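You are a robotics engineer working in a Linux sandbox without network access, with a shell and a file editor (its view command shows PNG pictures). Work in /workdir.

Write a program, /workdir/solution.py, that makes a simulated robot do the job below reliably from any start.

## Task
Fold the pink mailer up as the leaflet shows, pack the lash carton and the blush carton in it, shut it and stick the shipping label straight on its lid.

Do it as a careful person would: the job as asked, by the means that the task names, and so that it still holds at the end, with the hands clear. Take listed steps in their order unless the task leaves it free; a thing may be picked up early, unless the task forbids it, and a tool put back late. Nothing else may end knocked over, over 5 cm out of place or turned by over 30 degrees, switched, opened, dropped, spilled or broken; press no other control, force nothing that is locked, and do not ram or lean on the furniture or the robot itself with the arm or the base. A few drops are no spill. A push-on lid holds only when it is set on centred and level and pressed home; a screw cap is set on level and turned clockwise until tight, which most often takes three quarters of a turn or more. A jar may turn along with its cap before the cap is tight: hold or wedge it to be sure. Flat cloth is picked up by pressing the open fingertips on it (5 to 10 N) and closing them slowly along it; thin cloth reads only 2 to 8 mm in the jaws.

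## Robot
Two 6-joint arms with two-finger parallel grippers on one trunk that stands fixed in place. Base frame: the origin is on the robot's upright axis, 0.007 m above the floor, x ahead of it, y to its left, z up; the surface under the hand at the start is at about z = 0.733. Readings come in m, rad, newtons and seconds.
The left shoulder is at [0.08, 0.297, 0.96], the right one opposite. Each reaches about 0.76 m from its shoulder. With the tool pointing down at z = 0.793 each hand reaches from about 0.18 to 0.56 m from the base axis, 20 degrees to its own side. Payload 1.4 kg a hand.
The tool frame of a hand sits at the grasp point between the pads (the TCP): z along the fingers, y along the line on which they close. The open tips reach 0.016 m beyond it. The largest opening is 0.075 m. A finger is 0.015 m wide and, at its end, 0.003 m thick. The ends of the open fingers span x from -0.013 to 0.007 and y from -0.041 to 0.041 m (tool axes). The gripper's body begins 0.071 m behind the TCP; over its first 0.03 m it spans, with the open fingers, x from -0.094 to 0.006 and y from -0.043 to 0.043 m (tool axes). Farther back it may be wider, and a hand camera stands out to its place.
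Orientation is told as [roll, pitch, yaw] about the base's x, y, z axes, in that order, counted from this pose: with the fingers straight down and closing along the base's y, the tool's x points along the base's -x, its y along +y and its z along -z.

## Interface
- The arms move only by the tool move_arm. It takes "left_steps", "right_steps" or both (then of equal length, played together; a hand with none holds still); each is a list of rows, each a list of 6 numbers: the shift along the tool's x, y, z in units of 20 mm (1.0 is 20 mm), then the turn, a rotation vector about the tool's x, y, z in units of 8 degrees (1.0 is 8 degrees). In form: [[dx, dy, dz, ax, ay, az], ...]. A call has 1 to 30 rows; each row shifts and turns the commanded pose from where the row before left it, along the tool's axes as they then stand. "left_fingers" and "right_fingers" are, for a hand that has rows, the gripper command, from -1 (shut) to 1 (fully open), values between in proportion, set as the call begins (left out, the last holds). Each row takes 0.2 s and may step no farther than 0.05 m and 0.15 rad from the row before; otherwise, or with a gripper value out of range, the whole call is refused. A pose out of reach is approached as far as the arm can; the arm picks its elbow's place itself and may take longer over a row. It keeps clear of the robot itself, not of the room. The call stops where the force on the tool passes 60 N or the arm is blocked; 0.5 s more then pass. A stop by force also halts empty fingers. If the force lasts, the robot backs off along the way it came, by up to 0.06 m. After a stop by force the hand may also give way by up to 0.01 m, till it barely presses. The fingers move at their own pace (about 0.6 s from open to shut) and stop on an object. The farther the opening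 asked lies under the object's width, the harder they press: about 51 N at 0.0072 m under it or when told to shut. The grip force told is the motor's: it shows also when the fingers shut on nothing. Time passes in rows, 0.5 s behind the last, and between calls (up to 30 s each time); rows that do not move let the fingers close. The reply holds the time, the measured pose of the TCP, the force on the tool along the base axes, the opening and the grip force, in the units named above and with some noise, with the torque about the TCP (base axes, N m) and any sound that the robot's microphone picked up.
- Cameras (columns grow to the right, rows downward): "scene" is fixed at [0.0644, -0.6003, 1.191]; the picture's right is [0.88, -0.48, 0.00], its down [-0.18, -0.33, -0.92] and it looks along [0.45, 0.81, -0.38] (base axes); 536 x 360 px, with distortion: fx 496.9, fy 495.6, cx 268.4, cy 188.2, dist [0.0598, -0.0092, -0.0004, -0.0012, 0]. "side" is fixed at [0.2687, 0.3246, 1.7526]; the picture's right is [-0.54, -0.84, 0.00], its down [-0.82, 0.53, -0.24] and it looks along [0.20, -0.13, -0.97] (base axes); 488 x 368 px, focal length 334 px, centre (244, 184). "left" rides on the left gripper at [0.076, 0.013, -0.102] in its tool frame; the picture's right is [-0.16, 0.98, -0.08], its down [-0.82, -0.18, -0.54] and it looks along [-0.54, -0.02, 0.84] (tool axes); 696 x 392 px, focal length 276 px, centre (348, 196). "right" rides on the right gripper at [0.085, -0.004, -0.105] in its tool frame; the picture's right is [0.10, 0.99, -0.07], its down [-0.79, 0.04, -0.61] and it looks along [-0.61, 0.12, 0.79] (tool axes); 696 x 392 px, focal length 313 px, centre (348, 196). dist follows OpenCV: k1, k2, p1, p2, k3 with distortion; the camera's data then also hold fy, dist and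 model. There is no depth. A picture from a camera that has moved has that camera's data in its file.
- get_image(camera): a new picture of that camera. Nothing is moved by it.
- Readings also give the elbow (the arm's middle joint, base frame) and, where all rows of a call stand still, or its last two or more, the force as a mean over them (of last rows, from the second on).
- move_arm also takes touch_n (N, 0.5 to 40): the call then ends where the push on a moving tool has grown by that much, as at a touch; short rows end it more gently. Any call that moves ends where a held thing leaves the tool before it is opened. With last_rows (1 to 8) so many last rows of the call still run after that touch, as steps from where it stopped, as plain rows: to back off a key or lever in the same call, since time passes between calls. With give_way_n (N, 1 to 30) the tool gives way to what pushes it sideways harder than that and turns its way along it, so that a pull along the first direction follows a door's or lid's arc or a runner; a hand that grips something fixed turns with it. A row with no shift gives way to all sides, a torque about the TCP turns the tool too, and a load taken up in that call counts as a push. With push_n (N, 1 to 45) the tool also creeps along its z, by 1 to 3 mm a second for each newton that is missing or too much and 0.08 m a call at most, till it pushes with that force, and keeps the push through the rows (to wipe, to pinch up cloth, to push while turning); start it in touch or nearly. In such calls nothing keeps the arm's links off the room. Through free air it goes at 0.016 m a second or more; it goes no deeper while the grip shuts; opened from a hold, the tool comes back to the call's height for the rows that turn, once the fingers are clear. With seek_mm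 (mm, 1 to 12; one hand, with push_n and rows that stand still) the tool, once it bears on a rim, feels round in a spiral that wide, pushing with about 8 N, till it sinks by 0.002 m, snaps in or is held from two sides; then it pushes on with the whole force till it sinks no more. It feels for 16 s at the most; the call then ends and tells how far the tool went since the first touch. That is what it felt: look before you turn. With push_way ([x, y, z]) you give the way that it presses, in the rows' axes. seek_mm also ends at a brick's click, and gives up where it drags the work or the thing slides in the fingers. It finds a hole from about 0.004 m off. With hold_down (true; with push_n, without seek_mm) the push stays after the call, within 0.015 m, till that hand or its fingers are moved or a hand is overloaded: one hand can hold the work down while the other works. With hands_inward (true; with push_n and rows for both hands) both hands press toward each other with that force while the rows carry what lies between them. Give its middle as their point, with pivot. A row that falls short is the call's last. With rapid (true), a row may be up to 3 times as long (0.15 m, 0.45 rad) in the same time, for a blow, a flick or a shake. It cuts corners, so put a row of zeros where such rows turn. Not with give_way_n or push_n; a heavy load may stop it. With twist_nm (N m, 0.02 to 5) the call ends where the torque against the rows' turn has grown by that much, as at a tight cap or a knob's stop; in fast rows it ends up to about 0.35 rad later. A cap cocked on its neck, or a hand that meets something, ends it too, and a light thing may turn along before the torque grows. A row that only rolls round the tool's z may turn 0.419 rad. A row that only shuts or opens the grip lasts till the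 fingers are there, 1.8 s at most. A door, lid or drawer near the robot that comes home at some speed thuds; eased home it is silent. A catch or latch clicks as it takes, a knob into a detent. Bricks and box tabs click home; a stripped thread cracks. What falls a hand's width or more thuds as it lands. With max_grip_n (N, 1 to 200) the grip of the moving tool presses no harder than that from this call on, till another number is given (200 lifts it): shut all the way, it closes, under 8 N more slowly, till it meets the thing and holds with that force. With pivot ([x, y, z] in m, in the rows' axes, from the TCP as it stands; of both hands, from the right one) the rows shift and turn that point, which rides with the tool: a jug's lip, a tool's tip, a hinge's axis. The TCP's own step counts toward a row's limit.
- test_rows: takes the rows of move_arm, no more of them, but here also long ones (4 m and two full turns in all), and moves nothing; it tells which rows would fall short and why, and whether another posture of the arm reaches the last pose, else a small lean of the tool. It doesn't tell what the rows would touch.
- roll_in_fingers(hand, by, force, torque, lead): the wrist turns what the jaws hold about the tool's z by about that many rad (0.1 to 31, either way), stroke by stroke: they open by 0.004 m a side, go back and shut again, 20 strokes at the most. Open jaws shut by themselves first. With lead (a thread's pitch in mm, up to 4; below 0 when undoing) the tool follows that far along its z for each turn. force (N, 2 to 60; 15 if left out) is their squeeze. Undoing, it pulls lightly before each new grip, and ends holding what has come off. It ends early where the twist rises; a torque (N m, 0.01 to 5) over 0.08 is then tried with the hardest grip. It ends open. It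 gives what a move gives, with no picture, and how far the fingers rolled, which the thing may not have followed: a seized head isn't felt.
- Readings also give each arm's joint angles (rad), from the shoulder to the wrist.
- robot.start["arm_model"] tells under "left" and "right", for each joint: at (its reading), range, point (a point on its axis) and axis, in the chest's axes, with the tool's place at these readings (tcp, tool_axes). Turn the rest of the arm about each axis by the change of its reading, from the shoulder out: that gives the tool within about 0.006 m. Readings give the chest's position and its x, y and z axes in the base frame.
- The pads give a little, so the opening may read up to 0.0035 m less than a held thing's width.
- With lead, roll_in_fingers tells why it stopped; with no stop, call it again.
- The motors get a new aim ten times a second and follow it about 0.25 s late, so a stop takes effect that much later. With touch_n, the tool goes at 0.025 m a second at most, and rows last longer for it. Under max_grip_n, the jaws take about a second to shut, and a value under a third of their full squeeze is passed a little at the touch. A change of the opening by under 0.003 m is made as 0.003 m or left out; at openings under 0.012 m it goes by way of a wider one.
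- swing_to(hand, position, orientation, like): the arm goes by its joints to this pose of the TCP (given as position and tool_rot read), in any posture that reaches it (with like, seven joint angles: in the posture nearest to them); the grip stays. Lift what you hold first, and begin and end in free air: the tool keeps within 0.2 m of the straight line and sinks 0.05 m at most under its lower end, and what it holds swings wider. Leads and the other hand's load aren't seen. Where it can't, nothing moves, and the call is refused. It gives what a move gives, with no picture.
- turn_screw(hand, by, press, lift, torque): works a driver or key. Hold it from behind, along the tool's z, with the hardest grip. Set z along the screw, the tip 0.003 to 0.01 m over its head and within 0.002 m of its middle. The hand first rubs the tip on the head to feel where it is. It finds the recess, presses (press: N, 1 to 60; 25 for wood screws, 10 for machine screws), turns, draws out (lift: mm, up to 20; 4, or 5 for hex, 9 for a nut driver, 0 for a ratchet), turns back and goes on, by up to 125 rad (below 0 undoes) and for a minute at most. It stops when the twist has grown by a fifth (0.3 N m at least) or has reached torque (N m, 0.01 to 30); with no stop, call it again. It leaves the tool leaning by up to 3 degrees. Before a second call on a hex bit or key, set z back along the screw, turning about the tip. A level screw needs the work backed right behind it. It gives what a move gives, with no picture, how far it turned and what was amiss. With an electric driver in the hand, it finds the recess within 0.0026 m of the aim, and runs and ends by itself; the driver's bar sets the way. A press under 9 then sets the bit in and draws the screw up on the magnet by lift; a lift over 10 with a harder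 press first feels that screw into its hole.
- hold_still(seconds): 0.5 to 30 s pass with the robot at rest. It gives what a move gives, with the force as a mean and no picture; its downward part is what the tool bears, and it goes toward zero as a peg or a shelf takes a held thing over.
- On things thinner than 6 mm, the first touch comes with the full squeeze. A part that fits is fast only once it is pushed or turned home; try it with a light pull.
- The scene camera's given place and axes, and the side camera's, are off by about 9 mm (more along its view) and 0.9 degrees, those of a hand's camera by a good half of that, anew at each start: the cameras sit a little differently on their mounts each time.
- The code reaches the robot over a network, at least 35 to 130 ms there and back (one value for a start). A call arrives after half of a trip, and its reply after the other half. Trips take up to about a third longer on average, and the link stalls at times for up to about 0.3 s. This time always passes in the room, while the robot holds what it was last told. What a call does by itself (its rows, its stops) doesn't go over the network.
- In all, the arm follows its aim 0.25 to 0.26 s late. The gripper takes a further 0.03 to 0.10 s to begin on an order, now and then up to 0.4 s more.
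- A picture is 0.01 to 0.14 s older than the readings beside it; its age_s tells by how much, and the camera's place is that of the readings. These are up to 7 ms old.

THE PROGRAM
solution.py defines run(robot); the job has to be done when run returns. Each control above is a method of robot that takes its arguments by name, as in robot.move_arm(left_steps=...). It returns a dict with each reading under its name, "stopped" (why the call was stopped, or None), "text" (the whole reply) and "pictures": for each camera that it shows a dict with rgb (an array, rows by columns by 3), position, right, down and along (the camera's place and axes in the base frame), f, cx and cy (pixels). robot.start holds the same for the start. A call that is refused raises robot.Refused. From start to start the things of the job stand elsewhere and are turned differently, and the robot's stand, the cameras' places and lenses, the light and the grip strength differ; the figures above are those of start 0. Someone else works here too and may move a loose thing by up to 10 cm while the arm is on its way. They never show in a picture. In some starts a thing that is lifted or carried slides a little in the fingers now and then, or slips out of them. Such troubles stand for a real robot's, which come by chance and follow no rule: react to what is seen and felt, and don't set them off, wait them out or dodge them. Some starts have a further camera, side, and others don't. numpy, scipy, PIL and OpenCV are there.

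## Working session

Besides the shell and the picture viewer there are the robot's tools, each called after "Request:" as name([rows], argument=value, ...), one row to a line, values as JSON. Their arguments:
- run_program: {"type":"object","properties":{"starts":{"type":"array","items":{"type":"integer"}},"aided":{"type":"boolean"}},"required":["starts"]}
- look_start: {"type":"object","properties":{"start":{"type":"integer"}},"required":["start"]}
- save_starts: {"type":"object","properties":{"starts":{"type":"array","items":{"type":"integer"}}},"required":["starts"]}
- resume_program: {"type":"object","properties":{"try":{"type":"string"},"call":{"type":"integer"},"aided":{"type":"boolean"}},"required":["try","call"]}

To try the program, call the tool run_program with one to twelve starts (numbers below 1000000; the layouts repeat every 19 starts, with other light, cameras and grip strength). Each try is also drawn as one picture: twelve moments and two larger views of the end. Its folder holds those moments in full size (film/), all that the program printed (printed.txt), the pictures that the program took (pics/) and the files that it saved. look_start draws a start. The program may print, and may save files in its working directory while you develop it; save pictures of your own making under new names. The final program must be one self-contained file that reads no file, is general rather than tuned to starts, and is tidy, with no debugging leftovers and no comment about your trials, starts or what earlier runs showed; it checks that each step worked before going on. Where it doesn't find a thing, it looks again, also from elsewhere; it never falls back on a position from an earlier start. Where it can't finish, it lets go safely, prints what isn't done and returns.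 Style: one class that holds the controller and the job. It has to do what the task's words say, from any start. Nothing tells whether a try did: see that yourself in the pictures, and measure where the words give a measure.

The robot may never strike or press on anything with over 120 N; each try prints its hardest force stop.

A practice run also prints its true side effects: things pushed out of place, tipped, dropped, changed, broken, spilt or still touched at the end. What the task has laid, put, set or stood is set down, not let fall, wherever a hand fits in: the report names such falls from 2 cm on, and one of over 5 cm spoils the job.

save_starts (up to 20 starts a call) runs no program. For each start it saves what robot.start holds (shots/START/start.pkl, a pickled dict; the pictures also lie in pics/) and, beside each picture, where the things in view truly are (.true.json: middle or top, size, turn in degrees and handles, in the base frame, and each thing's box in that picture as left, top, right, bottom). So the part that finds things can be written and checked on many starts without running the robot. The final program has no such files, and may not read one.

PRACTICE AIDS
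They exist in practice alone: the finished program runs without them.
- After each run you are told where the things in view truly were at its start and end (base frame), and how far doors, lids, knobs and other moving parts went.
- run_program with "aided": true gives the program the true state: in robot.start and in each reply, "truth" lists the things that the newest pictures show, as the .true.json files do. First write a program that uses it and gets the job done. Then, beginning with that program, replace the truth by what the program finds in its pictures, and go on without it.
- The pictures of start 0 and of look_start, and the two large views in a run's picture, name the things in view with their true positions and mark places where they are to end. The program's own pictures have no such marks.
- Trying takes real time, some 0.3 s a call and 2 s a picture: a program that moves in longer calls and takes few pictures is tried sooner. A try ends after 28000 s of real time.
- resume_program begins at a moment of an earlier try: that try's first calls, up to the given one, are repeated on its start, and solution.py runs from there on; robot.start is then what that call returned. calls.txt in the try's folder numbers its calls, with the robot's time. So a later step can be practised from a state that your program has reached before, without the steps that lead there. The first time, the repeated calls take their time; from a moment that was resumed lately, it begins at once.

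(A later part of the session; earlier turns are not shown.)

```bash
cd /workdir && cat src/a_head.py src/b_core.py
```

```text
"""Folds a roll-end mailer with two arms, packs two cartons in it, shuts it and labels it.

Lengths are in mm, forces in N and angles in rad unless a name or comment says degrees.
A pose is a 4x4 matrix. The mailer's frame lies on the table under the middle of its floor,
with x toward a side wall, y toward the lid and z up.
"""
import re

import cv2
import numpy as np
from scipy import ndimage
from scipy.optimize import least_squares
from scipy.spatial.transform import Rotation

DEG = np.pi / 180
SIDE = {"left": 1, "right": -1}
OTHER = {"left": "right", "right": "left"}

# The arm: each joint's axis, the link behind it, its range, its motor's stiffness in N mm / rad,
# and how far it gives, unseen by the motor, for each rad that the motor gives.
AXES = (2, 1, 1, 1, 0, 2)
LINKS = np.array([[20, 0, 0], [0, 0, 264], [245, 0, 60], [0, 0, -74], [0, 0, 0], [-44, 0, -166.3]])
LOW = np.array([-2.58, -1.536, -1.536, -3.107, -1.536, -2.059])
HIGH = np.array([2.58, 2.059, 1.483, -0.035, 1.536, 2.059])
STIFFNESS = np.array([80, 80, 80, 10, 10, 10]) * 1e3
GIVE = np.array([0.24, 0.11, 0.04, 0.12, 0.08, 0.1])
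DOWN = np.diag([-1.0, 1.0, -1.0])
TIP = np.array([0.0, 0.0, 16.0])
BASE = np.eye(4)
SLACK = np.zeros((2, 3))

# The arm's shape as rows of balls: the frame that carries a row, its first and last ball (x, y, z, radius), its count.
SHAPE = [(frame, np.linspace(first, last, count)) for frame, first, last, count in (
    (6, (0, 0, 10, 6), (-8, 0, -50, 16), 5), (6, (-12, 0, -4, 6), (-79, 0, -55, 10), 5),
    (6, (-85, -35, -67, 11), (-85, 35, -67, 11), 4), (6, (-5, -35, -67, 11), (-5, 35, -67, 11), 4),
    (6, (-45, -33, -67, 13), (-45, 33, -67, 13), 3), (6, (-44, 0, -100, 30), (-44, 0, -166, 33), 4),
    (6, (92, 0, -115, 20), (92, 0, -115, 20), 1), (6, (65, 0, -112, 8), (0, 0, -108, 8), 4),
    (3, (20, 0, -74, 34), (64, 0, -74, 36), 3), (3, (0, -20, 0, 33), (0, 20, 0, 33), 2),
    (2, (0, 0, 40, 45), (205, 0, 60, 35), 6))]

# Poses of the left hand for calibrating on the blank: x, y, height over the table, roll, pitch, yaw.
SURVEY = ((280, 170, 200, 0, 6, -20), (330, 200, 130, -30, 0, -10), (400, 230, 140, 0, -20, -80),
          (470, 230, 130, 15, 15, -105), (370, 230, 160, -5, 5, -65), (400, 150, 140, -20, -25, 10),
          (300, 160, 130, -10, 18, 25))

# Poses for looking round the table, given in the same way.
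ROUNDS = ((400, 380, 200, 0, -25, 0), (270, 400, 195, 0, 8, 20), (420, 200, 200, 0, -30, -20),
          (370, 440, 190, 0, -20, 50), (300, 200, 195, 0, 0, -20))

# The label, how high it lies on its feeder, and the cartons' usual sizes.
LABEL = np.array([(30, -42.5, 0), (30, 42.5, 0), (-30, 42.5, 0), (-30, -42.5, 0)])
FEEDER_HEIGHT = 75
CARTONS = {"lash": np.array([96, 45]), "blush": np.array([52, 52])}
CARTON_HEIGHT = 17.5

# The mailer's die cut.
CARD = 2.7
LID_TOP = 64.2
HALF_OUTLINE = np.array([
    (12, -119.5), (95, -119.5), (95, -117.5), (123, -115.5), (147, -101.5), (147, -62.5), (144, -58),
    (161.3, -58), (161.3, -53.6), (168, -53.6), (229, -51.3), (229, -40), (231.5, -38), (231.5, -20),
    (229, -18), (229, 18), (231.5, 20), (231.5, 38), (229, 40), (229, 51.3), (168, 53.6), (161.3, 53.6),
    (161.3, 58), (144, 58), (147, 62.5), (147, 101.5), (123, 115.5), (95, 117.5), (91, 119.4), (87.2, 122),
    (98, 124.5), (110, 131.5), (121, 142.5), (131, 155), (140.3, 170), (140.3, 205), (87.2, 222.5),
    (87.2, 229.2), (82, 229.2), (82, 266), (80.5, 273.7), (76.1, 280.1), (69.7, 284.5), (62, 286)])
OUTLINE = np.r_[HALF_OUTLINE, HALF_OUTLINE[::-1] * [-1, 1], [(-9, -113), (-4, -109), (4, -109), (9, -113)]]
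OUTLINE = np.c_[OUTLINE, np.full(len(OUTLINE), CARD)]
HUB = np.array([0, 45, 0])

# Where the right hand passes lower than the feeder's top while it folds its side.
RIGHT_SWEEP = ((300, -125, 0), (335, -34, 0), (320, 56, 0), (275, 175, 0))

# Nooks of the outline that face each other: a fingertip's seat in the one and in the other (x, y, way out in degrees).
NOOKS = [((-114, 124, 166), (114, 124, 14))]
for far_nook in ((154, 65, 45), (114, 124, 14), (89, 230, 37)):
    NOOKS += [((-154, -65, -135), far_nook), ((154, -65, -45), (-far_nook[0], far_nook[1], 180 - far_nook[2]))]

# Its panels: the one it hangs on, the way from there, how far out its crease lies, and its corners on the blank.
PANELS = {
    "floor": (None, (0, 0), 0, [(-98.2, -56.5), (98.2, -56.5), (98.2, 56.5), (-98.2, 56.5)]),
    "front": ("floor", (0, -1), 56.5, [(95, -56.5), (-95, -56.5), (-95, -119.4), (95, -119.4)]),
    "back": ("floor", (0, 1), 56.5, [(-95, 56.5), (95, 56.5), (95, 119.4), (-95, 119.4)]),
    "lid": ("back", (0, 1), 119.4, [(-87.2, 119.4), (87.2, 119.4), (87.2, 229.2), (-87.2, 229.2)]),
    "tuck": ("lid", (0, 1), 229.2, [(-82, 229.2), (82, 229.2), (82, 270), (76, 281), (66, 286),
                                    (-66, 286), (-76, 281), (-82, 270)]),
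    **{f"{side} {name}": (parent.format(side), (-sign, 0), crease, [(-sign * x, y) for x, y in corners])
       for side, sign in SIDE.items() for name, parent, crease, corners in (
           ("front ear", "front", 95, [(95, -59.5), (95, -117.5), (123, -115.5), (147, -101.5), (147, -62.5)]),
           ("back ear", "back", 95, [(95, 59.5), (95, 117.5), (123, 115.5), (147, 101.5), (147, 62.5)]),
           ("outer", "floor", 98.2, [(98.2, -58), (98.2, 58), (161.3, 58), (161.3, -58)]),
           ("top", "{} outer", 161.3, [(161.3, -53.6), (161.3, 53.6), (168, 53.6), (168, -53.6)]),
           ("inner", "{} top", 168, [(168, -53.6), (168, 53.6), (229, 51.3), (229, -51.3)]),
           ("wing", "lid", 87.2, [(87.2, 222.5), (87.2, 122), (98, 124.5), (110, 131.5), (121, 142.5),
                                  (131, 155), (140.3, 170), (140.3, 205)]))}}


def turn(axis, angle):
    """Rotation matrix about the x, y or z axis (0, 1, 2)."""
    c, s = np.cos(angle), np.sin(angle)
    i, j = (axis + 1) % 3, (axis + 2) % 3
    rot = np.eye(3)
    rot[i, i], rot[i, j], rot[j, i], rot[j, j] = c, -s, s, c
    return rot


def from_rotvec(vec):
    return cv2.Rodrigues(np.array(vec, float))[0]


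def to_rotvec(rot):
    return Rotation.from_matrix(rot).as_rotvec()


def pose(place=(0, 0, 0), rot=None):
    out = np.eye(4)
    out[:3, 3] = place
    if rot is not None:
        out[:3, :3] = rot
    return out


def nudge(six):
    """The small pose given by a shift and a rotation vector."""
    return pose(six[:3], from_rotvec(six[3:]))


def level_pose(x, y, z, yaw):
    return pose((x, y, z), turn(2, yaw))


def yaw_of(frame):
    return np.arctan2(frame[1, 0], frame[0, 0])


def invert(frame):
    return pose(-frame[:3, :3].T @ frame[:3, 3], frame[:3, :3].T)


def carry(frame, points):
    return np.asarray(points, float) @ frame[:3, :3].T + frame[:3, 3]


def between(a, b, share):
    spin = to_rotvec(a[:3, :3].T @ b[:3, :3])
    return pose(a[:3, 3] + share * (b[:3, 3] - a[:3, 3]), a[:3, :3] @ from_rotvec(share * spin))


def unit(vec):
    vec = np.asarray(vec, float)
    return vec / (np.linalg.norm(vec, axis=-1, keepdims=True) + 1e-12)


def wrap(angle, period=2 * np.pi):
    return (angle + period / 2) % period - period / 2


def hand_rot(roll, pitch, yaw):
    """A hand's orientation from angles in degrees, counted from fingers down and closing along y."""
    return turn(2, yaw * DEG) @ turn(1, pitch * DEG) @ turn(0, roll * DEG) @ DOWN


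def slant(lean, heading):
    """The direction that leans from straight down toward a heading, both in degrees."""
    return turn(2, heading * DEG) @ [np.sin(lean * DEG), 0, -np.cos(lean * DEG)]


def aimed(along, camera):
    """A hand's orientation from the way its fingers point and the side on which its camera stands."""
    along = unit(along)
    closing = unit(np.cross(along, camera))
    return np.array([np.cross(closing, along), closing, along]).T


def spot(frame, place, rot, push=(0, 0, 0), at=None):
    """A point of a path, given in a frame: the fingertips' pose, and their force and torque for a push at a point."""
    torque = np.zeros(3) if at is None else np.cross(np.subtract(at, place), push)
    return frame @ pose(place, rot), np.array([push, torque]) @ frame[:3, :3].T


def folded(angles):
    """For each panel, the pose that takes it from the flat blank to where the creases' angles (degrees) put it."""
    frames = {"floor": BASE}
    for name, (parent, way, crease, _) in PANELS.items():
        if parent:
            rot = from_rotvec(np.array([way[1], -way[0], 0]) * angles.get(name, 0) * DEG)
            hinge = np.array([way[0] * crease, way[1] * crease, CARD / 2])
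            frames[name] = frames[parent] @ pose(hinge - rot @ hinge, rot)
    return frames


def arm_frames(hand, joints):
    """The frames at the six joints, each turned by its joint, and then the tool's."""
    place, rot, frames = np.array([60.0, 300 * SIDE[hand], 960]), np.eye(3), []
    for axis, angle, link in zip(AXES, joints, LINKS):
        rot = rot @ turn(axis, angle)
        frames.append(pose(place, rot))
        place = place + rot @ link
    return frames + [pose(place, rot @ DOWN)]


def arm_joints(hand, tool):
    """The joint angles for a tool pose, and how far they are from their limits (below 0: out of reach)."""
    rot = tool[:3, :3] @ DOWN
    wrist = tool[:3, 3] - rot @ LINKS[5] - [60, 300 * SIDE[hand], 960]
    yaw = np.arctan2(wrist[1], wrist[0])
    rest = turn(2, -yaw) @ rot
    pitch = np.arctan2(rest[0, 2], rest[2, 2])
    out, up = np.hypot(wrist[0], wrist[1]) - 20 + 74 * np.sin(pitch), wrist[2] + 74 * np.cos(pitch)
    span, upper, fore = np.hypot(out, up), 264, np.hypot(245, 60)
    shoulder = np.arctan2(out, up) - np.arccos(np.clip((upper**2 + span**2 - fore**2) / (2 * upper * span), -1, 1))
    elbow = np.arccos(np.clip((span**2 - upper**2 - fore**2) / (2 * upper * fore), -1, 1)) - np.arctan2(245, 60)
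    joints = np.array([yaw, shoulder, elbow, pitch - shoulder - elbow,
                       -np.arcsin(np.clip(rest[1, 2], -1, 1)), np.arctan2(rest[1, 0], rest[1, 1])])
    return joints, min((joints - LOW).min(), (HIGH - joints).min(), (upper + fore - span) / 100)


def within_reach(hand, tip, joints):
    """The fingertip pose nearest to tip that the arm can take from these joint angles; it gives up orientation first."""
    if arm_joints(hand, tip @ pose(-TIP))[1] >= 0.07:
        return tip

    def misfit(x):
        gap = invert(tip) @ arm_frames(hand, x)[6] @ pose(TIP)
        return np.r_[gap[:3, 3], 30 * to_rotvec(gap[:3, :3])]

    low, high = np.r_[LOW[:2] + 0.07, -1.0, LOW[3:] + 0.07], HIGH - 0.07
    fit = least_squares(misfit, np.clip(joints, low + 0.01, high - 0.01), bounds=(low, high), max_nfev=20, ftol=1e-3)
    return arm_frames(hand, fit.x)[6] @ pose(TIP)


def arm_balls(frames):
    """Balls (x, y, z, radius) that fill the hand and the forearm."""
    return np.concatenate([np.c_[carry(frames[index], row[:, :3]), row[:, 3]] for index, row in SHAPE])


def ball_gap(some, others):
    return (np.linalg.norm(some[:, None, :3] - others[:, :3], axis=2) - some[:, None, 3] - others[:, 3]).min()


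def block_gap(balls, frame, half):
    """How far the nearest of the balls is from a block, given by its middle's frame and half its size."""
    beyond = np.abs(carry(invert(frame), balls[:, :3])) - half
    return (np.linalg.norm(np.maximum(beyond, 0), axis=1) + np.minimum(beyond.max(1), 0) - balls[:, 3]).min()


def body_gap(frames):
    """How far the hand is from where the robot's own guard stops it in front of the shoulders."""
    guard = np.c_[carry(frames[6], [(-32, 0, -67), (82, 0, -120), (-44, 0, -185)]), [93, 45, 45]]
    upper_arm = np.c_[np.linspace(frames[0][:3, 3] - [0, 0, 60], frames[2][:3, 3], 8), np.full(8, 30)]
    return min(block_gap(guard, pose((0, 0, 829)), (138, 440, 21)), ball_gap(guard[:2], upper_arm))


def joint_torques(frames, point, force, torque=None):
    """The torque about each joint of a force and a torque that act at a point of the hand."""
    places = np.array([f[:3, 3] for f in frames[:6]])
    axes = np.array([f[:3, axis] for f, axis in zip(frames, AXES)])
    return np.cross(axes, point - places) @ force + (0 if torque is None else axes @ torque)


def true_tool(hand, joints, errors):
    """The tool's pose, given the joints' zero errors (6), the give of elbow and wrist (3) and a shift (3)."""
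    frames = arm_frames(hand, joints)
    sag = joint_torques(frames, carry(frames[6], (-44, 0, -105)), np.array([0, 0, -0.011]))
    tool = arm_frames(hand, joints + errors[:6] + np.r_[0, 0, errors[6:9] * (sag[2:5] - [2.5, 0, 0]), 0])[6]
    tool[:3, 3] += errors[9:12]
    return tool


def camera_pose(picture):
    u, _, v = np.linalg.svd(np.array([picture["right"], picture["down"], picture["along"]]).T)
    return pose(1000 * np.asarray(picture["position"]), u @ v)


def project(view, points, eye=None):
    """Pixels (column, row) and depths of points in a view."""
    local = carry(invert(view["eye"] if eye is None else eye), points)
    depth = np.maximum(local[..., 2], 1)
    u, v = local[..., 0] / depth, local[..., 1] / depth
    if view.get("dist") is not None:
        k1, k2, p1, p2, k3 = view["dist"]
        r = np.minimum(u * u + v * v, 1)
        gain = 1 + r * (k1 + r * (k2 + r * k3))
        u, v = u * gain + 2 * p1 * u * v + p2 * (r + 2 * u * u), v * gain + p1 * (r + 2 * v * v) + 2 * p2 * u * v
    pixels = np.stack([view["f"] * u + view["cx"] - 0.5, view.get("fy", view["f"]) * v + view["cy"] - 0.5], -1)
    return pixels, local[..., 2]


def in_view(view, pixels, depth, border=3):
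    rows, cols = view["rgb"].shape[:2]
    return (depth > 15) & (pixels >= border).all(-1) & (pixels < [cols - 1 - border, rows - 1 - border]).all(-1)


def sample(image, pixels):
    """Interpolated values of an image at a 2-d array of pixels."""
    pixels = np.clip(pixels, -1e4, 1e4).astype(np.float32)
    return cv2.remap(image, pixels[..., 0], pixels[..., 1], cv2.INTER_LINEAR, borderMode=cv2.BORDER_REPLICATE)


def along_edges(corners, step, shortest=8):
    """Points spread along a closed polygon's longer edges, and the edges' directions there."""
    points, ways = [], []
    for a, b in zip(corners, np.roll(corners, -1, 0)):
        length = np.linalg.norm(b - a)
        if length >= shortest:
            count = max(1, int(length / step))
            points += [a + (b - a) * (i + 0.5) / count for i in range(count)]
            ways += [(b - a) / length] * count
    return np.array(points), np.array(ways)


def on_plane(view, pixels, height):
    """Where the rays through pixels of an undistorted view meet a level plane (x, y)."""
    rays = np.c_[(pixels + 0.5 - [view["cx"], view["cy"]]) / view["f"], np.ones(len(pixels))] @ view["eye"][:3, :3].T
    return view["eye"][:2, 3] + rays[:, :2] * (height - view["eye"][2, 3]) / np.minimum(rays[:, 2:], -0.05)


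def match_shape(image, inner, outer=None):
    """Finds a polygon in a top view that is high inside it and low around it: x, y, yaw and the mean contrast."""
    best = (-np.inf,)
    for yaw in np.arange(0, 360, 4) * DEG:
        inside, around = (cv2.fillPoly(np.zeros((141, 141), np.float32), [np.int32(
            (np.array(corners)[:, :2] @ turn(2, yaw)[:2, :2].T / 5 + 70)[:, ::-1] * 16)], 1, shift=4)
            for corners in (inner, inner if outer is None else outer))
        around = cv2.dilate(around, np.ones((9, 9), np.uint8))
        score = cv2.filter2D(np.float32(image), -1, inside - 0.5 * around * (1 - inside), borderType=cv2.BORDER_CONSTANT)
        best = max(best, (score.max() / inside.sum(), *np.unravel_index(score.argmax(), score.shape), yaw))
    contrast, row, col, yaw = best
    return 5 * row, 5 * col - 800, yaw, contrast


def log_colour(rgb):
    return np.log(cv2.GaussianBlur(rgb.astype(np.float32), (0, 0), 0.7) + 12)


def log_pink(rgb):
    """How pink each pixel is; neither brightness nor a colour cast changes the differences."""
    return log_colour(rgb) @ np.float32([1, -2, 1])


def strongest_step(image, usable, pixels, normals, reach):
    """Where the image falls most steeply along each normal: offsets in pixels and heights of the steps."""
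    offsets = np.arange(-reach - 3, reach + 3.01, 0.5)
    lines = pixels[:, None] + offsets[None, :, None] * normals[:, None]
    values, good = sample(image, lines), sample(usable.astype(np.float32), lines) > 0.5
    fall = 0.65 * (values[:, 4:-8] - values[:, 8:-4] + values[:, 5:-7] - values[:, 7:-5])
    index = np.arange(len(fall))
    best = (fall * (good[:, 12:] & good[:, :-12])).argmax(1).clip(1, fall.shape[1] - 2)
    before, peak, after = (fall[index, best + i] for i in (-1, 0, 1))
    fine = ((before - after) / (before + after - 2 * peak - 1e-9) / 4).clip(-0.5, 0.5)
    return offsets[6:-6][best] + fine, peak * (good[index, best] & good[index, best + 12])


def follow_edges(views, place, choose, size, reaches):
    """Fits a model to where the views' images fall off across its edges.

    place gives the edges' points for size numbers, each in units of its own doubt; choose gives for them and a view
    the outward normals and which points show. reaches tell, round by round, how far to search, in mm.
    Returns the numbers, and for each point in how many views it fitted and in how many it should have.
    """
    numbers = np.zeros(size)
    for reach in reaches:
        points, matches = place(numbers), []
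        for view in views:
            pixels, depth = project(view, points)
            normals, shown = choose(view, numbers)
            shown = shown & in_view(view, pixels, depth)
            span = int(np.clip(reach * view["f"] / np.median(depth[shown] if shown.any() else 500), 2, 40))
            offset, height = strongest_step(view["image"], view["usable"], pixels, normals, span)
            found = shown & (height > 0.3)
            shown &= sample(np.float32(view["usable"]), pixels[None])[0] > 0.5
            matches.append((view, found, shown, (pixels + offset[:, None] * normals)[found], normals[found] / max(0.7, span / 5)))

        def misfits(x):
            moved = place(x)
            return [((project(view, moved[found])[0] - targets) * across).sum(1) for view, found, _, targets, across in matches]

        numbers = least_squares(lambda x: np.concatenate(misfits(x) + [x / 2] * 8), numbers, loss="cauchy", max_nfev=8).x
    fitted = np.zeros(len(points))
    for (_, found, *_), misfit in zip(matches, misfits(numbers)):
        fitted[found] += np.abs(misfit) < 3
    return numbers, fitted, sum(shown | found for _, found, shown, *_ in matches)


class MailerJob:
    """The controller of both arms and the job that they do."""

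    def __init__(self, robot):
        self.robot = robot
        self.reading = robot.start
        self.aim = {hand: self.read_tool(hand) for hand in SIDE}
        self.errors = {hand: np.zeros(12) for hand in SIDE}
        self.trim = {hand: np.zeros(6) for hand in SIDE}
        self.goal = {hand: (self.aim[hand] @ pose(TIP), SLACK) for hand in SIDE}
        self.load = {hand: SLACK for hand in SIDE}
        pictures = robot.start["pictures"]
        self.mount = {hand: invert(self.aim[hand]) @ camera_pose(pictures[hand]) for hand in SIDE}
        self.fixed_eye = {name: camera_pose(pictures[name]) for name in pictures if name not in SIDE}
        self.table = 740.0
        self.middle = 0.0
        self.box = self.label = self.corner = None
        self.cartons, self.places = {}, {}
        self.angles = dict.fromkeys(PANELS, 0.0)
        self.heard = []
        self.colours, self.unhidden = {}, {}

    # ---------------------------------------------------------------- readings

    def read_tool(self, hand):
        rot = Rotation.from_euler("xyz", self.reading[hand + "_tool_rot"]).as_matrix() @ DOWN
        return pose(1000 * np.asarray(self.reading[hand + "_position"]), rot)

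    def read_joints(self, hand):
        return arm_joints(hand, self.read_tool(hand))[0]

    def tool(self, hand):
        joints = self.read_joints(hand)
        if self.goal[hand][1].any():
            joints -= GIVE * (arm_joints(hand, self.aim[hand])[0] - self.trim[hand] - joints)
        return true_tool(hand, joints, self.errors[hand])

    def tip(self, hand):
        """The pose of the point midway between the fingertips."""
        return self.tool(hand) @ pose(TIP)

    def opening(self, hand):
        return 1000 * self.reading[hand + "_gripper_width"]

    def force(self, hand):
        return np.asarray(self.reading[hand + "_wrist_force"], float)

    def look(self, camera):
        view = dict(self.robot.get_image(camera=camera)["pictures"][camera], name=camera)
        if camera in SIDE:
            view.update(joints=self.read_joints(camera), eye=self.tool(camera) @ self.mount[camera])
        else:
            view.update(eye=self.fixed_eye[camera])
        return view

    # ---------------------------------------------------------------- motion

    def motor_joints(self, hand, tip):
        """The joint readings at which the fingertips truly have this pose."""
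        wanted = tip @ pose(-TIP)
        target = arm_joints(hand, wanted)[0]
        joints = target
        for _ in range(2):
            joints = joints + target - arm_joints(hand, true_tool(hand, joints, self.errors[hand]))[0]
        return joints

    def command(self, hand, tip, push):
        """The tool pose to ask for, so that the soft arm has its fingertips at tip while they push with push."""
        possible = within_reach(hand, tip, self.read_joints(hand))
        gap = invert(tip) @ possible
        if np.linalg.norm(gap[:3, 3]) > 10 or np.linalg.norm(to_rotvec(gap[:3, :3])) > 0.5:
            raise RuntimeError(f"the {hand} hand can't reach {tip[:3, 3].round()}")
        bent(self, hand, gap)
        joints = self.motor_joints(hand, possible)
        joints += self.trim[hand] + joint_torques(arm_frames(hand, joints), tip[:3, 3], *push) * (1 + GIVE) / STIFFNESS
        return arm_frames(hand, np.clip(joints, LOW + 0.04, HIGH - 0.04))[6]

    def braced(self, hand, tip, push):
        """The path point at which a hand that holds the mailer down meets the other hand's sideways push."""
        here, force = self.goal[hand][0], -0.8 * push[0] * [1, 1, 0]
        twist = np.cross((tip - here)[:3, 3], force) * [0, 0, O('tw', 1) * (self.opening(hand) > 1)]
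        return here, self.load[hand] + [force, twist]

    def move(self, fingers=None, speed=150, squeeze=None, **paths):
        """Takes the hands together through lists of (fingertip pose, push), at most at speed in mm/s.

        A hand that has no list and holds the mailer down pushes back against the other.
        """
        self.load.update({hand: path[-1][1] for hand, path in paths.items()})
        for hand in set(SIDE) - set(paths):
            if self.load[hand][0, 2] < -12:
                paths[hand] = [self.braced(hand, *point) for point in paths[OTHER[hand]]]
        stops = {hand: [] for hand in paths}
        for index in range(max(map(len, paths.values()))):
            goals = {hand: path[min(index, len(path) - 1)] for hand, path in paths.items()}
            count = 1
            for hand, (tip, push) in goals.items():
                step = invert(self.goal[hand][0]) @ tip
                count = max(count, np.linalg.norm(step[:3, 3]) / (0.2 * speed),
                            np.linalg.norm(to_rotvec(step[:3, :3])) / 0.125,
                            np.linalg.norm(push[0] - self.goal[hand][1][0]) / 6)
            count = int(np.ceil(count))
            for hand, (tip, push) in goals.items():
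                start, load = self.goal[hand]
                stops[hand] += [self.command(hand, between(start, tip, i / count), load + (push - load) * i / count)
                                for i in range(1, count + 1)]
                self.goal[hand] = (tip, push)
        options = {hand + "_fingers": width / 37.5 - 1 for hand, width in (fingers or {}).items()}
        self.send(stops, options if squeeze is None else dict(options, max_grip_n=squeeze))

    def send(self, stops, options):
        """Turns commanded tool poses into rows and plays them; a call that ends as the jaws' load gives way goes on."""
        rows, served = {hand: [] for hand in stops}, []
        for index, aims in enumerate(zip(*stops.values())):
            steps = [invert(self.aim[hand]) @ aim for hand, aim in zip(stops, aims)]
            count = int(max(max(np.linalg.norm(s[:3, 3]) / 48, np.linalg.norm(to_rotvec(s[:3, :3])) / 0.147)
                            for s in steps)) + 1
            served += [index] * count
            for hand, aim, step in zip(stops, aims, steps):
                spin = to_rotvec(step[:3, :3]) / count
                rows[hand] += [np.r_[from_rotvec(-i * spin) @ step[:3, 3] / count / 20, spin / (8 * DEG)].tolist()
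                               for i in range(count)]
                self.aim[hand] = aim
        for first in range(0, len(served), 30):
            self.note(self.robot.move_arm(**{h + "_steps": r[first:first + 30] for h, r in rows.items()}, **options))
            why = self.reading["stopped"] or ("out of reach" if "out of reach" in self.reading["text"] else None)
            if why:
                self.aim.update({hand: self.read_tool(hand) for hand in stops})
                slip = re.search(r"row (\d+).*left the tool", why)
                if slip:
                    index = served[first + int(slip[1]) - 1]
                    return self.send({hand: aims[index:] for hand, aims in stops.items()}, options)
                for hand in stops:
                    self.goal[hand], self.trim[hand], self.load[hand] = (self.tip(hand), SLACK), np.zeros(6), SLACK
                raise RuntimeError(f"a move fell short ({why})")

    def note(self, reply):
        self.reading = reply
        self.heard += [line for line in reply["text"].splitlines() if "click" in line or "thud" in line]

    def settle(self, *hands, within=1.0):
        """In free air, corrects the commands for what friction and weight keep the hands from their goals."""
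        for _ in range(3):
            off = [h for h in hands if np.linalg.norm(self.tip(h)[:3, 3] - self.goal[h][0][:3, 3]) > within]
            if not off:
                break
            for hand in off:
                miss = self.motor_joints(hand, self.goal[hand][0]) - self.read_joints(hand)
                self.trim[hand] = np.clip(self.trim[hand] + 0.8 * miss, -0.04, 0.04)
            self.move(**{hand: [self.goal[hand]] for hand in off})
```

```bash
cd /workdir && cat src/d_plan.py src/e_fold.py
```

```text
    # ---------------------------------------------------------------- making room

    def feeder_gap(self, balls):
        """How far the nearest of the balls is from the feeder and its label."""
        return np.inf if self.label is None else block_gap(balls, self.label @ pose((0, 28, -37)), (61, 71, 38))

    def ease(self, hand, *points):
        """How far, roughly in mm, path points stay from the arm's limits, its body and the feeder; 25 is ample."""
        least = 25
        for tip, _ in points:
            joints, room = arm_joints(hand, tip @ pose(-TIP))
            frames = arm_frames(hand, joints)
            least = min(least, 100 * room - 7, body_gap(frames), self.feeder_gap(arm_balls(frames)))
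        return least

    def plan_places(self):
        """Chooses the mailer's pose for each stage: as far right as the feeder lets it and the right hand be."""
        def first_clear(x, heading, least, most, points, margin):
            for y in np.arange(least, most + 1, 10):
                frame = level_pose(x, y, self.table, (heading - 90) * DEG)
                if self.feeder_gap(np.c_[carry(frame, points), np.zeros(len(points))]) > margin:
                    break
            return frame

        depth = np.clip(carry(self.box, OUTLINE)[:, 0].max() - 295, 345, 400)
        self.places = {"flat": first_clear(depth, 10, max(0, self.middle), 160, OUTLINE, 35),
                       "right": first_clear(420, 0, 50, 220, RIGHT_SWEEP, 26),
                       "left": first_clear(415, 2, 30, 110, [(206, -60, 0), (190, 60, 0)], 42)}
        for x in (425, 440, 455):
            self.places["walls"] = first_clear(x, 2, 40, 150, OUTLINE, 50)
            if self.table_margin(carry(self.places["walls"], (-160, -82, 0))) > 25:
                break

    def room_for(self, name, frame, size):
        """How far a carton at a frame is from all that the blank will sweep, the other carton and the table's edge."""
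        points = carry(frame, [(x, y, 0) * np.r_[size, 0] for x in (-0.5, 0, 0.5) for y in (-0.5, 0.5)])
        other, other_size = self.cartons["blush" if name == "lash" else "lash"]
        hubs = np.array([carry(place, HUB) for place in (self.box, *self.places.values())])
        return min(np.linalg.norm(points[:, None] - hubs, axis=2).min() - 260, self.table_margin(points) - 10,
                   block_gap(np.c_[points, np.zeros(6)], other, np.r_[other_size / 2, 20]) - 35)

    def in_nook(self, hand, nook, facing, poses):
        """The path on which a fingertip goes down by a nook of the blank, bears into it and takes it through poses."""
        seat, out = np.array([*nook[:2], 0]), slant(90, nook[2])
        inward = unit(unit([*facing[:2], 0] - seat) - 0.5 * out)

        def point(frame, off=0, z=0, press=0, squeeze=0, lead=0):
            place = carry(frame, seat + off * out + [0, 0, z])
            x, y = place[:2] - [60, 300 * SIDE[hand]]
            rot = hand_rot(-4 * SIDE[hand], min(0, 470 - np.hypot(x, y)) / 6, np.arctan2(y, x) / DEG / 2)
            return spot(BASE, place, rot, lead + frame[:3, :3] @ (squeeze * inward - [0, 0, press]))

        path = [point(poses[0], 9, z) for z in (70, 10)] + [point(poses[0], 9, 0, 1), point(poses[0], 7, 0, 4), point(poses[0], 0, 0, 4, 1)]
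        path += [point(b, 0, 0, 4, 1, 4 * unit(carry(b, seat) - carry(a, seat))) for a, b in zip(poses, poses[1:])]
        return path + [point(poses[-1], 10, 0, 1, -1), point(poses[-1], 22, 15), point(poses[-1], 22, 70)]

    def slide_blank(self, target):
        """Takes the flat blank between two fingertips and slides it toward a pose, as far as one stroke goes."""
        swing, start, end = wrap(yaw_of(target) - yaw_of(self.box)), carry(self.box, HUB), carry(target, HUB)
        strokes = []
        for part in {np.clip(swing, -limit * DEG, limit * DEG) for limit in (0, 25, 40, 55, 75)}:
            poses = []
            for share in np.linspace(0, 1, 7):
                nearer = 35 * share * min(1, abs(swing - share * part) / 0.4)
                hub = start + min(1, 1.5 * share) * (end - start) - [nearer, 0, 0]
                poses.append(level_pose(*hub, yaw_of(self.box) + share * part) @ pose(-HUB))
            for pair in NOOKS:
                left, right = sorted(pair, key=lambda nook: -poses[3][1, :2] @ nook[:2])
                paths = {"left": self.in_nook("left", left, right, poses), "right": self.in_nook("right", right, left, poses)}
                abreast = min(frame[1, :2] @ unit(np.subtract(left[:2], right[:2])) for frame in poses)
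                ease = min(self.ease(hand, *path[::3]) for hand, path in paths.items()) if abreast > 0.5 else -200
                ease = min(ease, 2 * self.table_margin([tip[:3, 3] for path in paths.values() for tip, _ in path[2:-3]]) - 10)
                strokes.append((min(ease, 10) + 20 * abreast + 25 * abs(part) - 20 * (part == 0), paths, poses[-1]))
        score, paths, self.box = max(strokes, key=lambda stroke: stroke[0])
        self.move(fingers={hand: 0 for hand in SIDE}, speed=200, **{hand: path[:2] for hand, path in paths.items()})
        self.settle(*SIDE, within=2); status(self, "over", *SIDE)
        self.move(speed=100, **{hand: path[2:-3] for hand, path in paths.items()}); status(self, f"slid {score:.0f} to {yaw_of(self.box) / DEG + 90:.0f}", *SIDE)
        for _ in range(2):
            lags = {hand: (self.goal[hand][0] - self.tip(hand))[:3, 3] * [1, 1, 0] for hand in SIDE}
            if max(map(np.linalg.norm, lags.values())) > 10:
                self.move(**{hand: [(self.goal[hand][0], self.goal[hand][1] + [np.clip(0.18 * lag, -6, 6), (0, 0, 0)])]
                             for hand, lag in lags.items()}); status(self, "slid on", *SIDE)
        self.move(**{hand: path[-3:] for hand, path in paths.items()})

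    def bring_blank(self):
        """Slides the flat blank until it lies with its lid away from the robot and its left back ear in reach."""
        target = self.places["flat"]
        for stroke in range(10):
            off = (self.box - target)[:2, 3]
            if (abs(wrap(yaw_of(target) - yaw_of(self.box))) < (6 + stroke) * DEG and -25 < off[1] < 60 and off[0] > -15
                    and carry(self.box, (-147, 88, 0))[0] < 480 + 2 * stroke):
                return
            self.slide_blank(target)
            relocate(self)
        raise RuntimeError("the flat mailer could not be slid into place")

    # ---------------------------------------------------------------- path points on the mailer

    def near(self, hand, place, along, camera=(0, -1, 0), push=(0, 0, 0), pad=(0, 0, 0), on=BASE, at=None):
        """A path point in the mailer's frame, given for the left hand and mirrored for the right.

        pad leads from place to the middle of the jaws; on is a panel's frame that carries it all along.
        """
        mirror = np.diag([SIDE[hand], 1, 1])
        flip = mirror @ on[:3, :3]
        rot = aimed(flip @ along, flip @ camera)
        shift = rot[:, 1] * np.sign(rot[:, 1] @ flip @ pad) * np.linalg.norm(pad)
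        return spot(self.box, mirror @ carry(on, place) + shift, rot, mirror @ push, None if at is None else mirror @ at)

    def place_of(self, hand):
        """Where a hand's fingertips are in the mailer's frame, mirrored for the right hand."""
        return carry(invert(self.box), self.tip(hand)[:3, 3]) * [SIDE[hand], 1, 1]

    def lag(self, hand):
        """How far a hand's fingertips are from their goal, along the base's axes."""
        return (self.tip(hand) - self.goal[hand][0])[:3, 3]

    def shifted(self, hand, by):
        """The path point, without a push, that lies by so much (mailer's axes, mirrored) from the hand's goal."""
        return pose(self.box[:3, :3] @ (np.array([SIDE[hand], 1, 1]) * by)) @ self.goal[hand][0], SLACK

    def rise(self, hand, height=110):
        """Path points that take the load off a hand and raise it clear of the walls."""
        return [self.shifted(hand, (0, 0, 0)), self.shifted(hand, (0, -10, max(0, height - self.place_of(hand)[2])))]

    def stand_by(self, hand, y=-10):
        return self.near(hand, (-200, y, 150), slant(20, 25), slant(90, -120))

    def on_floor(self, z, press=0):
        return self.near("right", (0, 26, z), slant(32, 2), slant(90, -192), (0, 0, -press))

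    def hold_floor(self):
        """Presses the mailer's floor on the table with the right hand's shut fingers."""
        self.move(fingers={"right": 0}, speed=200, right=[self.on_floor(z) for z in (60, 10, 4)] + [self.on_floor(4, 25)]); status(self, "hold", "right")

    def let_go(self, hand, back, width=30):
        """Takes the load off a hand, opens it to width and draws it back."""
        if self.load[hand].any():
            self.move(**{hand: [self.shifted(hand, (0, 0, 0))]})
        self.move(fingers={hand: width}, **{hand: [self.shifted(hand, by) for by in ((0, 0, 0), (0, 0, 0), back)]})

    def grip(self, hand, force=200):
        """Shuts the jaws where they are; gives the width of what they hold."""
        self.move(fingers={hand: 0}, squeeze=force, **{hand: [self.goal[hand]] * (2 if force > 50 else 4)})
        return self.opening(hand)

    # ---------------------------------------------------------------- folding the tray

    def by_edge(self, hand, crease, y, pitch=0.0):
        """Gives a function for path points on arcs about the crease of a side panel that lies flat."""
        def arc(radius, angle, lean, inward=0, lift=0, pad=0, z=0):
            c, s = np.cos(angle * DEG), np.sin(angle * DEG)
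            return self.near(hand, (crease - radius * c, y, z + radius * s), slant(lean, 0) + [0, pitch, 0], pad=(pad, 0, 0),
                             push=(inward * c + lift * s, 0, lift * c - inward * s))
        return arc

    def prise(self, hand, arc, length, top=46):
        """Bends a flat side panel up by its cut edge, so that it stays ajar; tells whether the finger held on."""
        self.move(fingers={hand: 0}, speed=200, **{hand: [arc(length + 8, 0, 3, z=z) for z in (60, 8)]})
        path = [arc(length + 8, 0, 3, 0, -4)] * 2 + [arc(length + 4, 0, 3, 3, -4), arc(length, 0, 3, 6, -4), arc(length, 0, 3, 5.5, -1)]
        path += [arc(length, a, 3 - 0.4 * a, 5.5, 1.6 * min(1, a / 13)) for a in np.array([0, 0.1, 0.25, 0.5, 0.75, 1]) * top]
        self.move(speed=100, **{hand: path})
        held = np.linalg.norm(self.tip(hand)[:3, 3] - path[-1][0][:3, 3]) < 14
        status(self, f"V {held}", hand)
        self.move(fingers={hand: 0}, **{hand: [arc(length + 2, top - 6, -10), arc(length + 20, top - 16, 5)]})
        return held

    def pinch(self, hand, arc, length, depth=26):
        """Gets a finger under a panel that is ajar and pinches it."""
        self.move(fingers={hand: 30}, **{hand: [arc(length + 20, 16, 35, pad=15), arc(length + 12, 0, 48, pad=15, z=10)]})
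        status(self, "before", hand)
        self.move(speed=60, **{hand: [arc(length - 10, 0, 48, 1, 0, 15, z=9)]})
        status(self, "in", hand)
        self.move(speed=80, **{hand: [arc(length - 14, 28, 48, 2, 1, 15), arc(length - depth, 42, 48, 1, 1, 15)]})
        status(self, "under", hand)
        self.move(fingers={hand: 0}, squeeze=200, speed=40, **{hand: [arc(length - depth, 42, 48)]})
        status(self, "grip", hand)
        return self.opening(hand) > 1

    def on_front_wall(self, hand, angle, push=(0, 0, 0), back=0, lift=0, x=-45, lean=30, draw=1 / 3, at=None):
        """The path point at which a hand has the front wall between its jaws."""
        along = slant(90, 90 - lean)
        return self.near(hand, (x, -82.5, CARD / 2) - back * along, along, (-1, 0, 0), push,
                         on=pose((0, -lift * draw, lift)) @ folded({"front": angle})["front"], at=at)

    def on_lid(self, hand, angle, push=(0, 0, 0), depth=17, lift=0, tilt=0, dip=28, rake=0, gap=0, at=None):
        """The path point at which a hand has the lid's wing between its jaws, the floor tilted about its front edge."""
        frame = pose((0, -56.5 - lift / 3, lift), turn(0, tilt * DEG)) @ pose((0, 56.5, 0))
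        frame = frame @ folded({"back": angle - tilt})["lid"]
        along = turn(1, rake * DEG) @ slant(90, -dip)
        return self.near(hand, (-96, 184, CARD / 2) + depth * along, along, (0, -1, 0), push, (0, 0, gap / 2), frame, at)

    def take_ear(self, wall, pitch):
        """Pinches a wall's left ear; gives a function for path points that swing the wall."""
        way = PANELS[wall][1][1]
        for _ in range(4):
            if self.prise("left", self.by_edge("left", -95, 82 * way), 52):
                if self.pinch("left", self.by_edge("left", -95, 90 * way, pitch), 52):
                    break
        else:
            raise RuntimeError("no ear")
        grasp = invert(self.box) @ self.tip("left")

        def point(angle, push=(0, 0, 0), back=0):
            tip = folded({wall: angle})[wall] @ grasp @ pose((0, 0, -back))
            return spot(self.box, tip[:3, 3], tip[:3, :3], push)
        return point

    def bend_back_wall(self, target):
        """Bends the back wall up a little by its left ear, and draws the blank by that ear to a pose."""
        self.hold_floor()
        ear = self.take_ear("back", -0.2)
        self.move(left=[ear(15, (0, -0.5, 2)), ear(35, (0, -1, 1.5)), ear(58, (0, -1, 1)), ear(58, (0, 0, -3))]); status(self, 58, "left"); snap(self, "l")
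        self.move(left=[ear(30, (0, 0, -1))])
        self.move(speed=200, right=[self.on_floor(4), self.on_floor(60)]); status(self, "free", "left")
        self.box = target
        self.move(speed=120, left=[ear(30)], right=[self.on_floor(60)])
        self.settle("left", within=3); status(self, "drawn", "left")
        self.hold_floor()
        self.move(fingers={"left": 26}, left=[ear(30, back=back) for back in (0, 0, 0, 50)]); status(self, "off", "left")

    def raise_front_wall(self):
        """Pulls the front wall up by its left ear and takes it over with the right hand."""
        ear = self.take_ear("front", 0.45)
        self.move(left=[ear(15, (0, 0.5, 2)), ear(32, (0, 1, 1.5)), ear(52, (0, 1, 1)), ear(52, (0, 0, -3))]); status(self, 50, "left")
        self.move(fingers={"right": 34}, speed=200, right=self.rise("right", 80) + [self.on_front_wall("right", 56, back=66)]); status(self, "over", "left")
        self.move(speed=100, right=[self.on_front_wall("right", 50, back=55), self.on_front_wall("right", 50)]); snap(self, "f")
        self.grip("right"); status(self, "pinch", "right")
        self.move(fingers={"left": 26}, left=[ear(50, back=back) for back in (0, 0, 0, 50)]); status(self, "off", "left")

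    def raise_back_wall(self):
        """Swings the blank up by a wing of its lid, pinches that wing and creases the back wall between both hands."""
        lid = lambda *a, **k: self.on_lid("left", *a, **k)
        wall = lambda *a, **k: self.on_front_wall("right", *a, **k)
        low = lambda x, y, z: self.near("left", (x, y, z), slant(53, 5), pad=(0, 0, 36))
        self.box = self.box @ pose((0, -30, 0))
        self.move(fingers={"left": 72}, speed=200, right=[wall(46)],
                  left=[self.shifted("left", (-20, 0, 40)), low(-190, 170, 70), low(-175, 185, 14)]); status(self, "by", "left")
        self.move(speed=100, left=[low(-96, O('y', 190), 14)]); status(self, "in", "left")
        for front, lift, tilt, angle, dip, rake, gap, away in (
                (46, 5, 8, 36, -4, 27, 24, 0), (50, 10, 22, 55, 10, 22, 6, 0), (54, 15, 37, 74, 22, 15, 6, 15), (56, 15, 48, 90, 30, 11, 6, 15)):
            self.box, pull = self.box @ pose((0, away, 0)), 1.3 * slant(180 + angle, 90)
            self.move(fingers={"left": gap + 3}, left=[lid(angle, pull, 0, lift, tilt, dip, rake, gap)],
                      right=[wall(front, pull * O('rp', 0.3), lift=lift)]); status(self, "swung", "left", "right")
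        self.grip("left"); status(self, "lid", "left", "right")
        depth = self.place_of("left")[0] + 96 + self.place_of("right")[0] + 45
        def bend(*steps):
            paths = {"left": [], "right": []}
            for front, lift, tilt, angle, pull, press in steps:
                push, at = np.array([0, -pull, -press]), (-25, 20, 70 + lift + 1.5 * tilt)
                paths["left"].append(lid(angle, push, depth, lift, tilt, 30, 11, at=at))
                paths["right"].append(wall(front, -push, lift=lift, at=at))
            self.move(**paths)
        P = O('P', 4.5)
        bend((62, 25, 30, 96, P, 2.5), (66, 38, 10, 104, P, 2.5), (66, 48, -12, O('top', 124), P, 1.5)); status(self, "over", "left", "right"); snap(self, "l r")
        self.note(self.robot.hold_still(seconds=5)); status(self, "held", "left", "right")
        bend((66, 25, -5, 100, 1, 0.5), (62, 0, 0, 80, 0, 0)); status(self, "back", "left", "right")
        self.move(fingers={"left": 30}, left=[lid(82, depth=depth - out, dip=30, rake=11) for out in (0, 0, 15)], right=[wall(66, (0, 0, -5))])

    def take_lid(self):
        """Takes the upright lid's corner with the left hand, which then holds the mailer by it."""
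        point = lambda back: self.on_lid_corner("left", self.angles["back"], self.angles["lid"], back=back)
        self.move(fingers={"left": 30}, speed=100, left=[point(35), point(0)]); status(self, "deep", "left")
        self.grip("left"); status(self, "grip", "left")

    def on_lid_corner(self, hand, wall, lid=0, press=0, pull=0, back=0, at=(-25, 56, 120)):
        along = slant(90, -45)
        return self.near(hand, (-74, 194, CARD / 2) - back * along, along, (0, -1, 0), (0, -pull, -press),
                         on=folded({"back": wall, "lid": lid})["lid"], at=at)

    def bear_down(self, hand, point):
        """Sets the mailer down lightly, so that it comes to rest unstrained, and then presses it on the table."""
        self.move(**{hand: [(point[0], point[1] / 8)] * 3 + [point]}); status(self, "hold", hand)

    def carry_box(self, hand, target):
        up = self.shifted(hand, (0, 0, 50))
        self.move(**{hand: [up, (target @ invert(self.box) @ up[0], SLACK)]})
        self.box = target

    def fold_ear(self, hand, wall):
        way, name = 1 if wall == "back" else -1, f"left {wall} ear"
        keys = ((self.angles[wall], 46, -10, -72), (88, 49, 50, -42), (88, 48, 84, -97), (85, 51, 87, -87)) if way > 0 else (
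            (self.angles[wall], 45, 50, -150), (86, 45, 35, -140), (84, 40, 18, -128), (80, 34, 5, -120))

        def point(angle, pull=0, gap=4, up=0, radius=39):
            tilt, lean, heading, camera = (np.interp(angle, (0, 55, 95, 140), values) for values in zip(*keys))
            frame = folded({wall: tilt, name: angle})[name]
            return self.near(hand, carry(frame, (-95 - radius, way * (76 + 7 * way), -gap)) + [0, 0, up], slant(lean, heading), slant(90, camera), frame[:3, :3] @ [pull / 4, 0, pull])
        start = min(40, self.angles[f"{hand} {wall} ear"])
        self.move(fingers={hand: 0}, speed=200, **{hand: [point(0, 0, 5, 60, 90), point(min(0, start), 0, 19 + 5 * way, 6, 72), point(start, 0, 19 + 5 * way, 4)]}); status(self, "at", hand)
        self.move(speed=100, **{hand: [point(a, 2.5) for a in (15, 35, 55, 75, 95)]}); status(self, 90, hand)
        self.move(speed=100, **{hand: [point(120, 2.5)] + [point(150, 2.5)] * 3}); status(self, 140, hand); snap(self, "t")
        self.move(**{hand: [point(125, 1), point(100, up=8), point(75, up=14), point(60, gap=14, up=16)]}); status(self, "off", hand)
        self.move(**{hand: [self.shifted(hand, (-70, 0, 30))]})

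    def on_strip(self, hand, outer, ridge, radius, lean, pull=0, gap=0, z=-3, pitch=0.55):
        frame = folded({"left outer": outer, "left top": ridge / 2, "left inner": ridge / 2})["left inner"]
        return self.near(hand, carry(frame, (-168 - radius, -12, z)), slant(lean, 0) + [0, pitch, 0], push=frame[:3, :3] @ [0, 0, pull], pad=(-gap / 2, 0, 0))

    def crease_front_wall(self, hand):
        """Presses the front wall hard over the floor, so that it springs back no farther than upright."""
        def point(angle, push=0, gap=4):
            place = carry(folded({"front": angle})["front"], (-45, -108, -gap))
            return self.near(hand, place, slant(25, 20), (-1, -0.3, 0), push * slant(min(90, 190 - 1.1 * angle), 90))
        self.move(fingers={hand: 0}, speed=200, **{hand: [self.near(hand, (-45, -105, z), slant(25, 20), (-1, -0.3, 0)) for z in (110, 44)]}); status(self, "by", hand)
        self.move(speed=80, **{hand: [point(75, 1), point(90, 2, 0), point(110, 4, 0), point(130, 6, 0), point(142, 10, 0)]}); status(self, 10, hand)
        self.move(speed=80, **{hand: [point(146, 18, 0)]}); status(self, 18, hand)
        self.move(speed=80, **{hand: [point(150, 26, 0)]}); status(self, 26, hand); snap(self, "r")
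        self.note(self.robot.hold_still(seconds=6)); status(self, "held", hand)
        self.move(speed=80, **{hand: [point(140, 5, 0), point(120, 2), point(100), point(80, gap=12)]}); status(self, "off", hand)
        self.move(**{hand: [self.shifted(hand, (-40, -10, 60))]})

    def right_front_wall(self, hand):
        """Pushes the front wall upright."""
        point = lambda y, z, push=0: self.near(hand, (-70, y, z), slant(35, 60), slant(90, -150), (0, push, 0))
        self.move(speed=200, **{hand: [point(-100, 90), point(-95, 50)]})
        self.move(speed=80, **{hand: [point(-60, 50, 2), point(-56, 50, 3), point(-56, 50, 3), point(-80, 50), point(-95, 90)]}); status(self, "upright", hand)

    def lift_side(self, hand):
        """Takes a side's strip between the jaws while the other hand lifts the mailer, and bends it up at its foot."""
        def point(outer, ridge, lift=0, pull=0, gap=0, back=0):
            frame, along = folded({"left outer": outer, "left top": ridge / 2, "left inner": ridge / 2})["left inner"], unit((1, 0.6, 0))
            return self.near(hand, (-205, -12, CARD / 2) - back * along, along, push=frame[:3, :3] @ [-pull, 0, lift], pad=(0, 0, gap / 2), on=frame)
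        low = lambda x, z: self.near(hand, (x, -12, z), slant(50, 0) + [0, 0.6, 0], pad=(0, 0, 33))
        other = OTHER[hand]
        hold = self.goal[other]
        self.move(fingers={hand: 66}, speed=200, **{hand: [low(-255, 80), low(-250, 10)]}); status(self, "by", hand)
        self.move(**{other: [self.shifted(other, (0, 0, O('up', 50)))]}); status(self, "lifted", other); snap(self, "F")
        self.move(speed=100, **{hand: [low(-200, 10)]}); status(self, "at", hand)
        self.bear_down(other, hold)
        self.move(fingers={hand: 0}, squeeze=200, **{hand: [point(10, 28, 1, 1, 50), point(16, 24, 2, 1, 20), point(22, 18, 3, 1)]}); status(self, "pinch", hand, other)
        self.move(**{hand: [point(a, r, O('lf', 3.5), O('pl', 1.5)) for a, r in ((36, 10), (55, 5), (75, 3), (92, 3), (92, 3), (92, 3))]}); status(self, "up", hand, other); snap(self, "f")
        self.move(**{hand: [point(70, 0, 1), point(50, 0)]})
        self.move(fingers={hand: 30}, **{hand: [point(50, 0, back=back) for back in (0, 0, 45)]}); status(self, "off", hand, other)

    def roll_side(self, hand):
        point = lambda *a, **k: self.on_strip(hand, *a, **k)
        self.heard = []
        outer, ridge = self.angles[f"{hand} outer"], self.angles[f"{hand} top"] + self.angles[f"{hand} inner"]
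        self.move(fingers={hand: 0}, **{hand: [point(outer, ridge, 85, 40, z=-22), point(outer, ridge, 33, 46, z=-18)]}); status(self, "under", hand)
        self.move(**{hand: [point(a, 4, 33, 46 - (a - 55) * 0.75, (a - 45) / 25) for a in (62, 76, 90)]}); status(self, "up", hand); snap(self, "f")
        self.move(fingers={hand: 64}, **{hand: [point(90, 12, 37, 18, 1.8, g) for g in (10, 37, 64)]}); status(self, "open", hand)
        self.move(**{hand: [point(90, a, 42, 18, 4, 64) for a in (30, 55)]}); status(self, 55, hand)
        self.move(fingers={hand: 58}, **{hand: [point(90, a, 38, 8, 4, 58) for a in (80, 105)]}); status(self, 105, hand); snap(self, "f")
        astride = lambda z, gap, press=0, y=-12, pitch=0.55: self.near(hand, (-100 + gap / 2, y, z), (0, pitch, -1), push=(0, 0, -press))
        for gap, z, press in ((48, 39, 5), (38, 26, 5), (29, 17, 1)):
            self.move(fingers={hand: gap}, squeeze=200, **{hand: [astride(z, gap, press, 12 - gap / 2, 0.8 - gap / 200)]}); status(self, gap, hand)
        self.move(fingers={hand: 0}, squeeze=16, **{hand: [astride(20, 10, -1, 2, 0.7)] * 3}); status(self, "soft", hand)
        for press in (14, 22, 30):
            self.move(fingers={hand: 0}, squeeze=7, **{hand: [astride(12, 10, press, 2, 0.7)] * 3}); status(self, f"pressed {press}", hand)
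            if any("click" in sound for sound in self.heard):
                break
        self.move(**{hand: [astride(14, 10, 0, 2, 0.7)]})

    def leave_side(self, hand):
        self.move(fingers={hand: 40}, **{hand: [self.shifted(hand, by) for by in ((0, 0, 0), (0, 0, 0), (0, -20, 90))]}); status(self, "off", hand)

    def press_ridge(self, hand):
        """Presses the tabs of a rolled side home."""
        point = lambda z, press=0: self.near(hand, (-89, -8, z), (0.08, 0.45, -1), (-1, 0, 0), (0, 0, -press))
        self.move(fingers={hand: 0}, speed=200, **{hand: [self.aside(hand), point(90), point(74)]})
        for press in (6, 15, 25):
            self.move(**{hand: [point(66, press)] * 2}); status(self, press, hand)
        self.move(speed=200, **{hand: [point(68), point(100), self.aside(hand)]}); status(self, "off")
```

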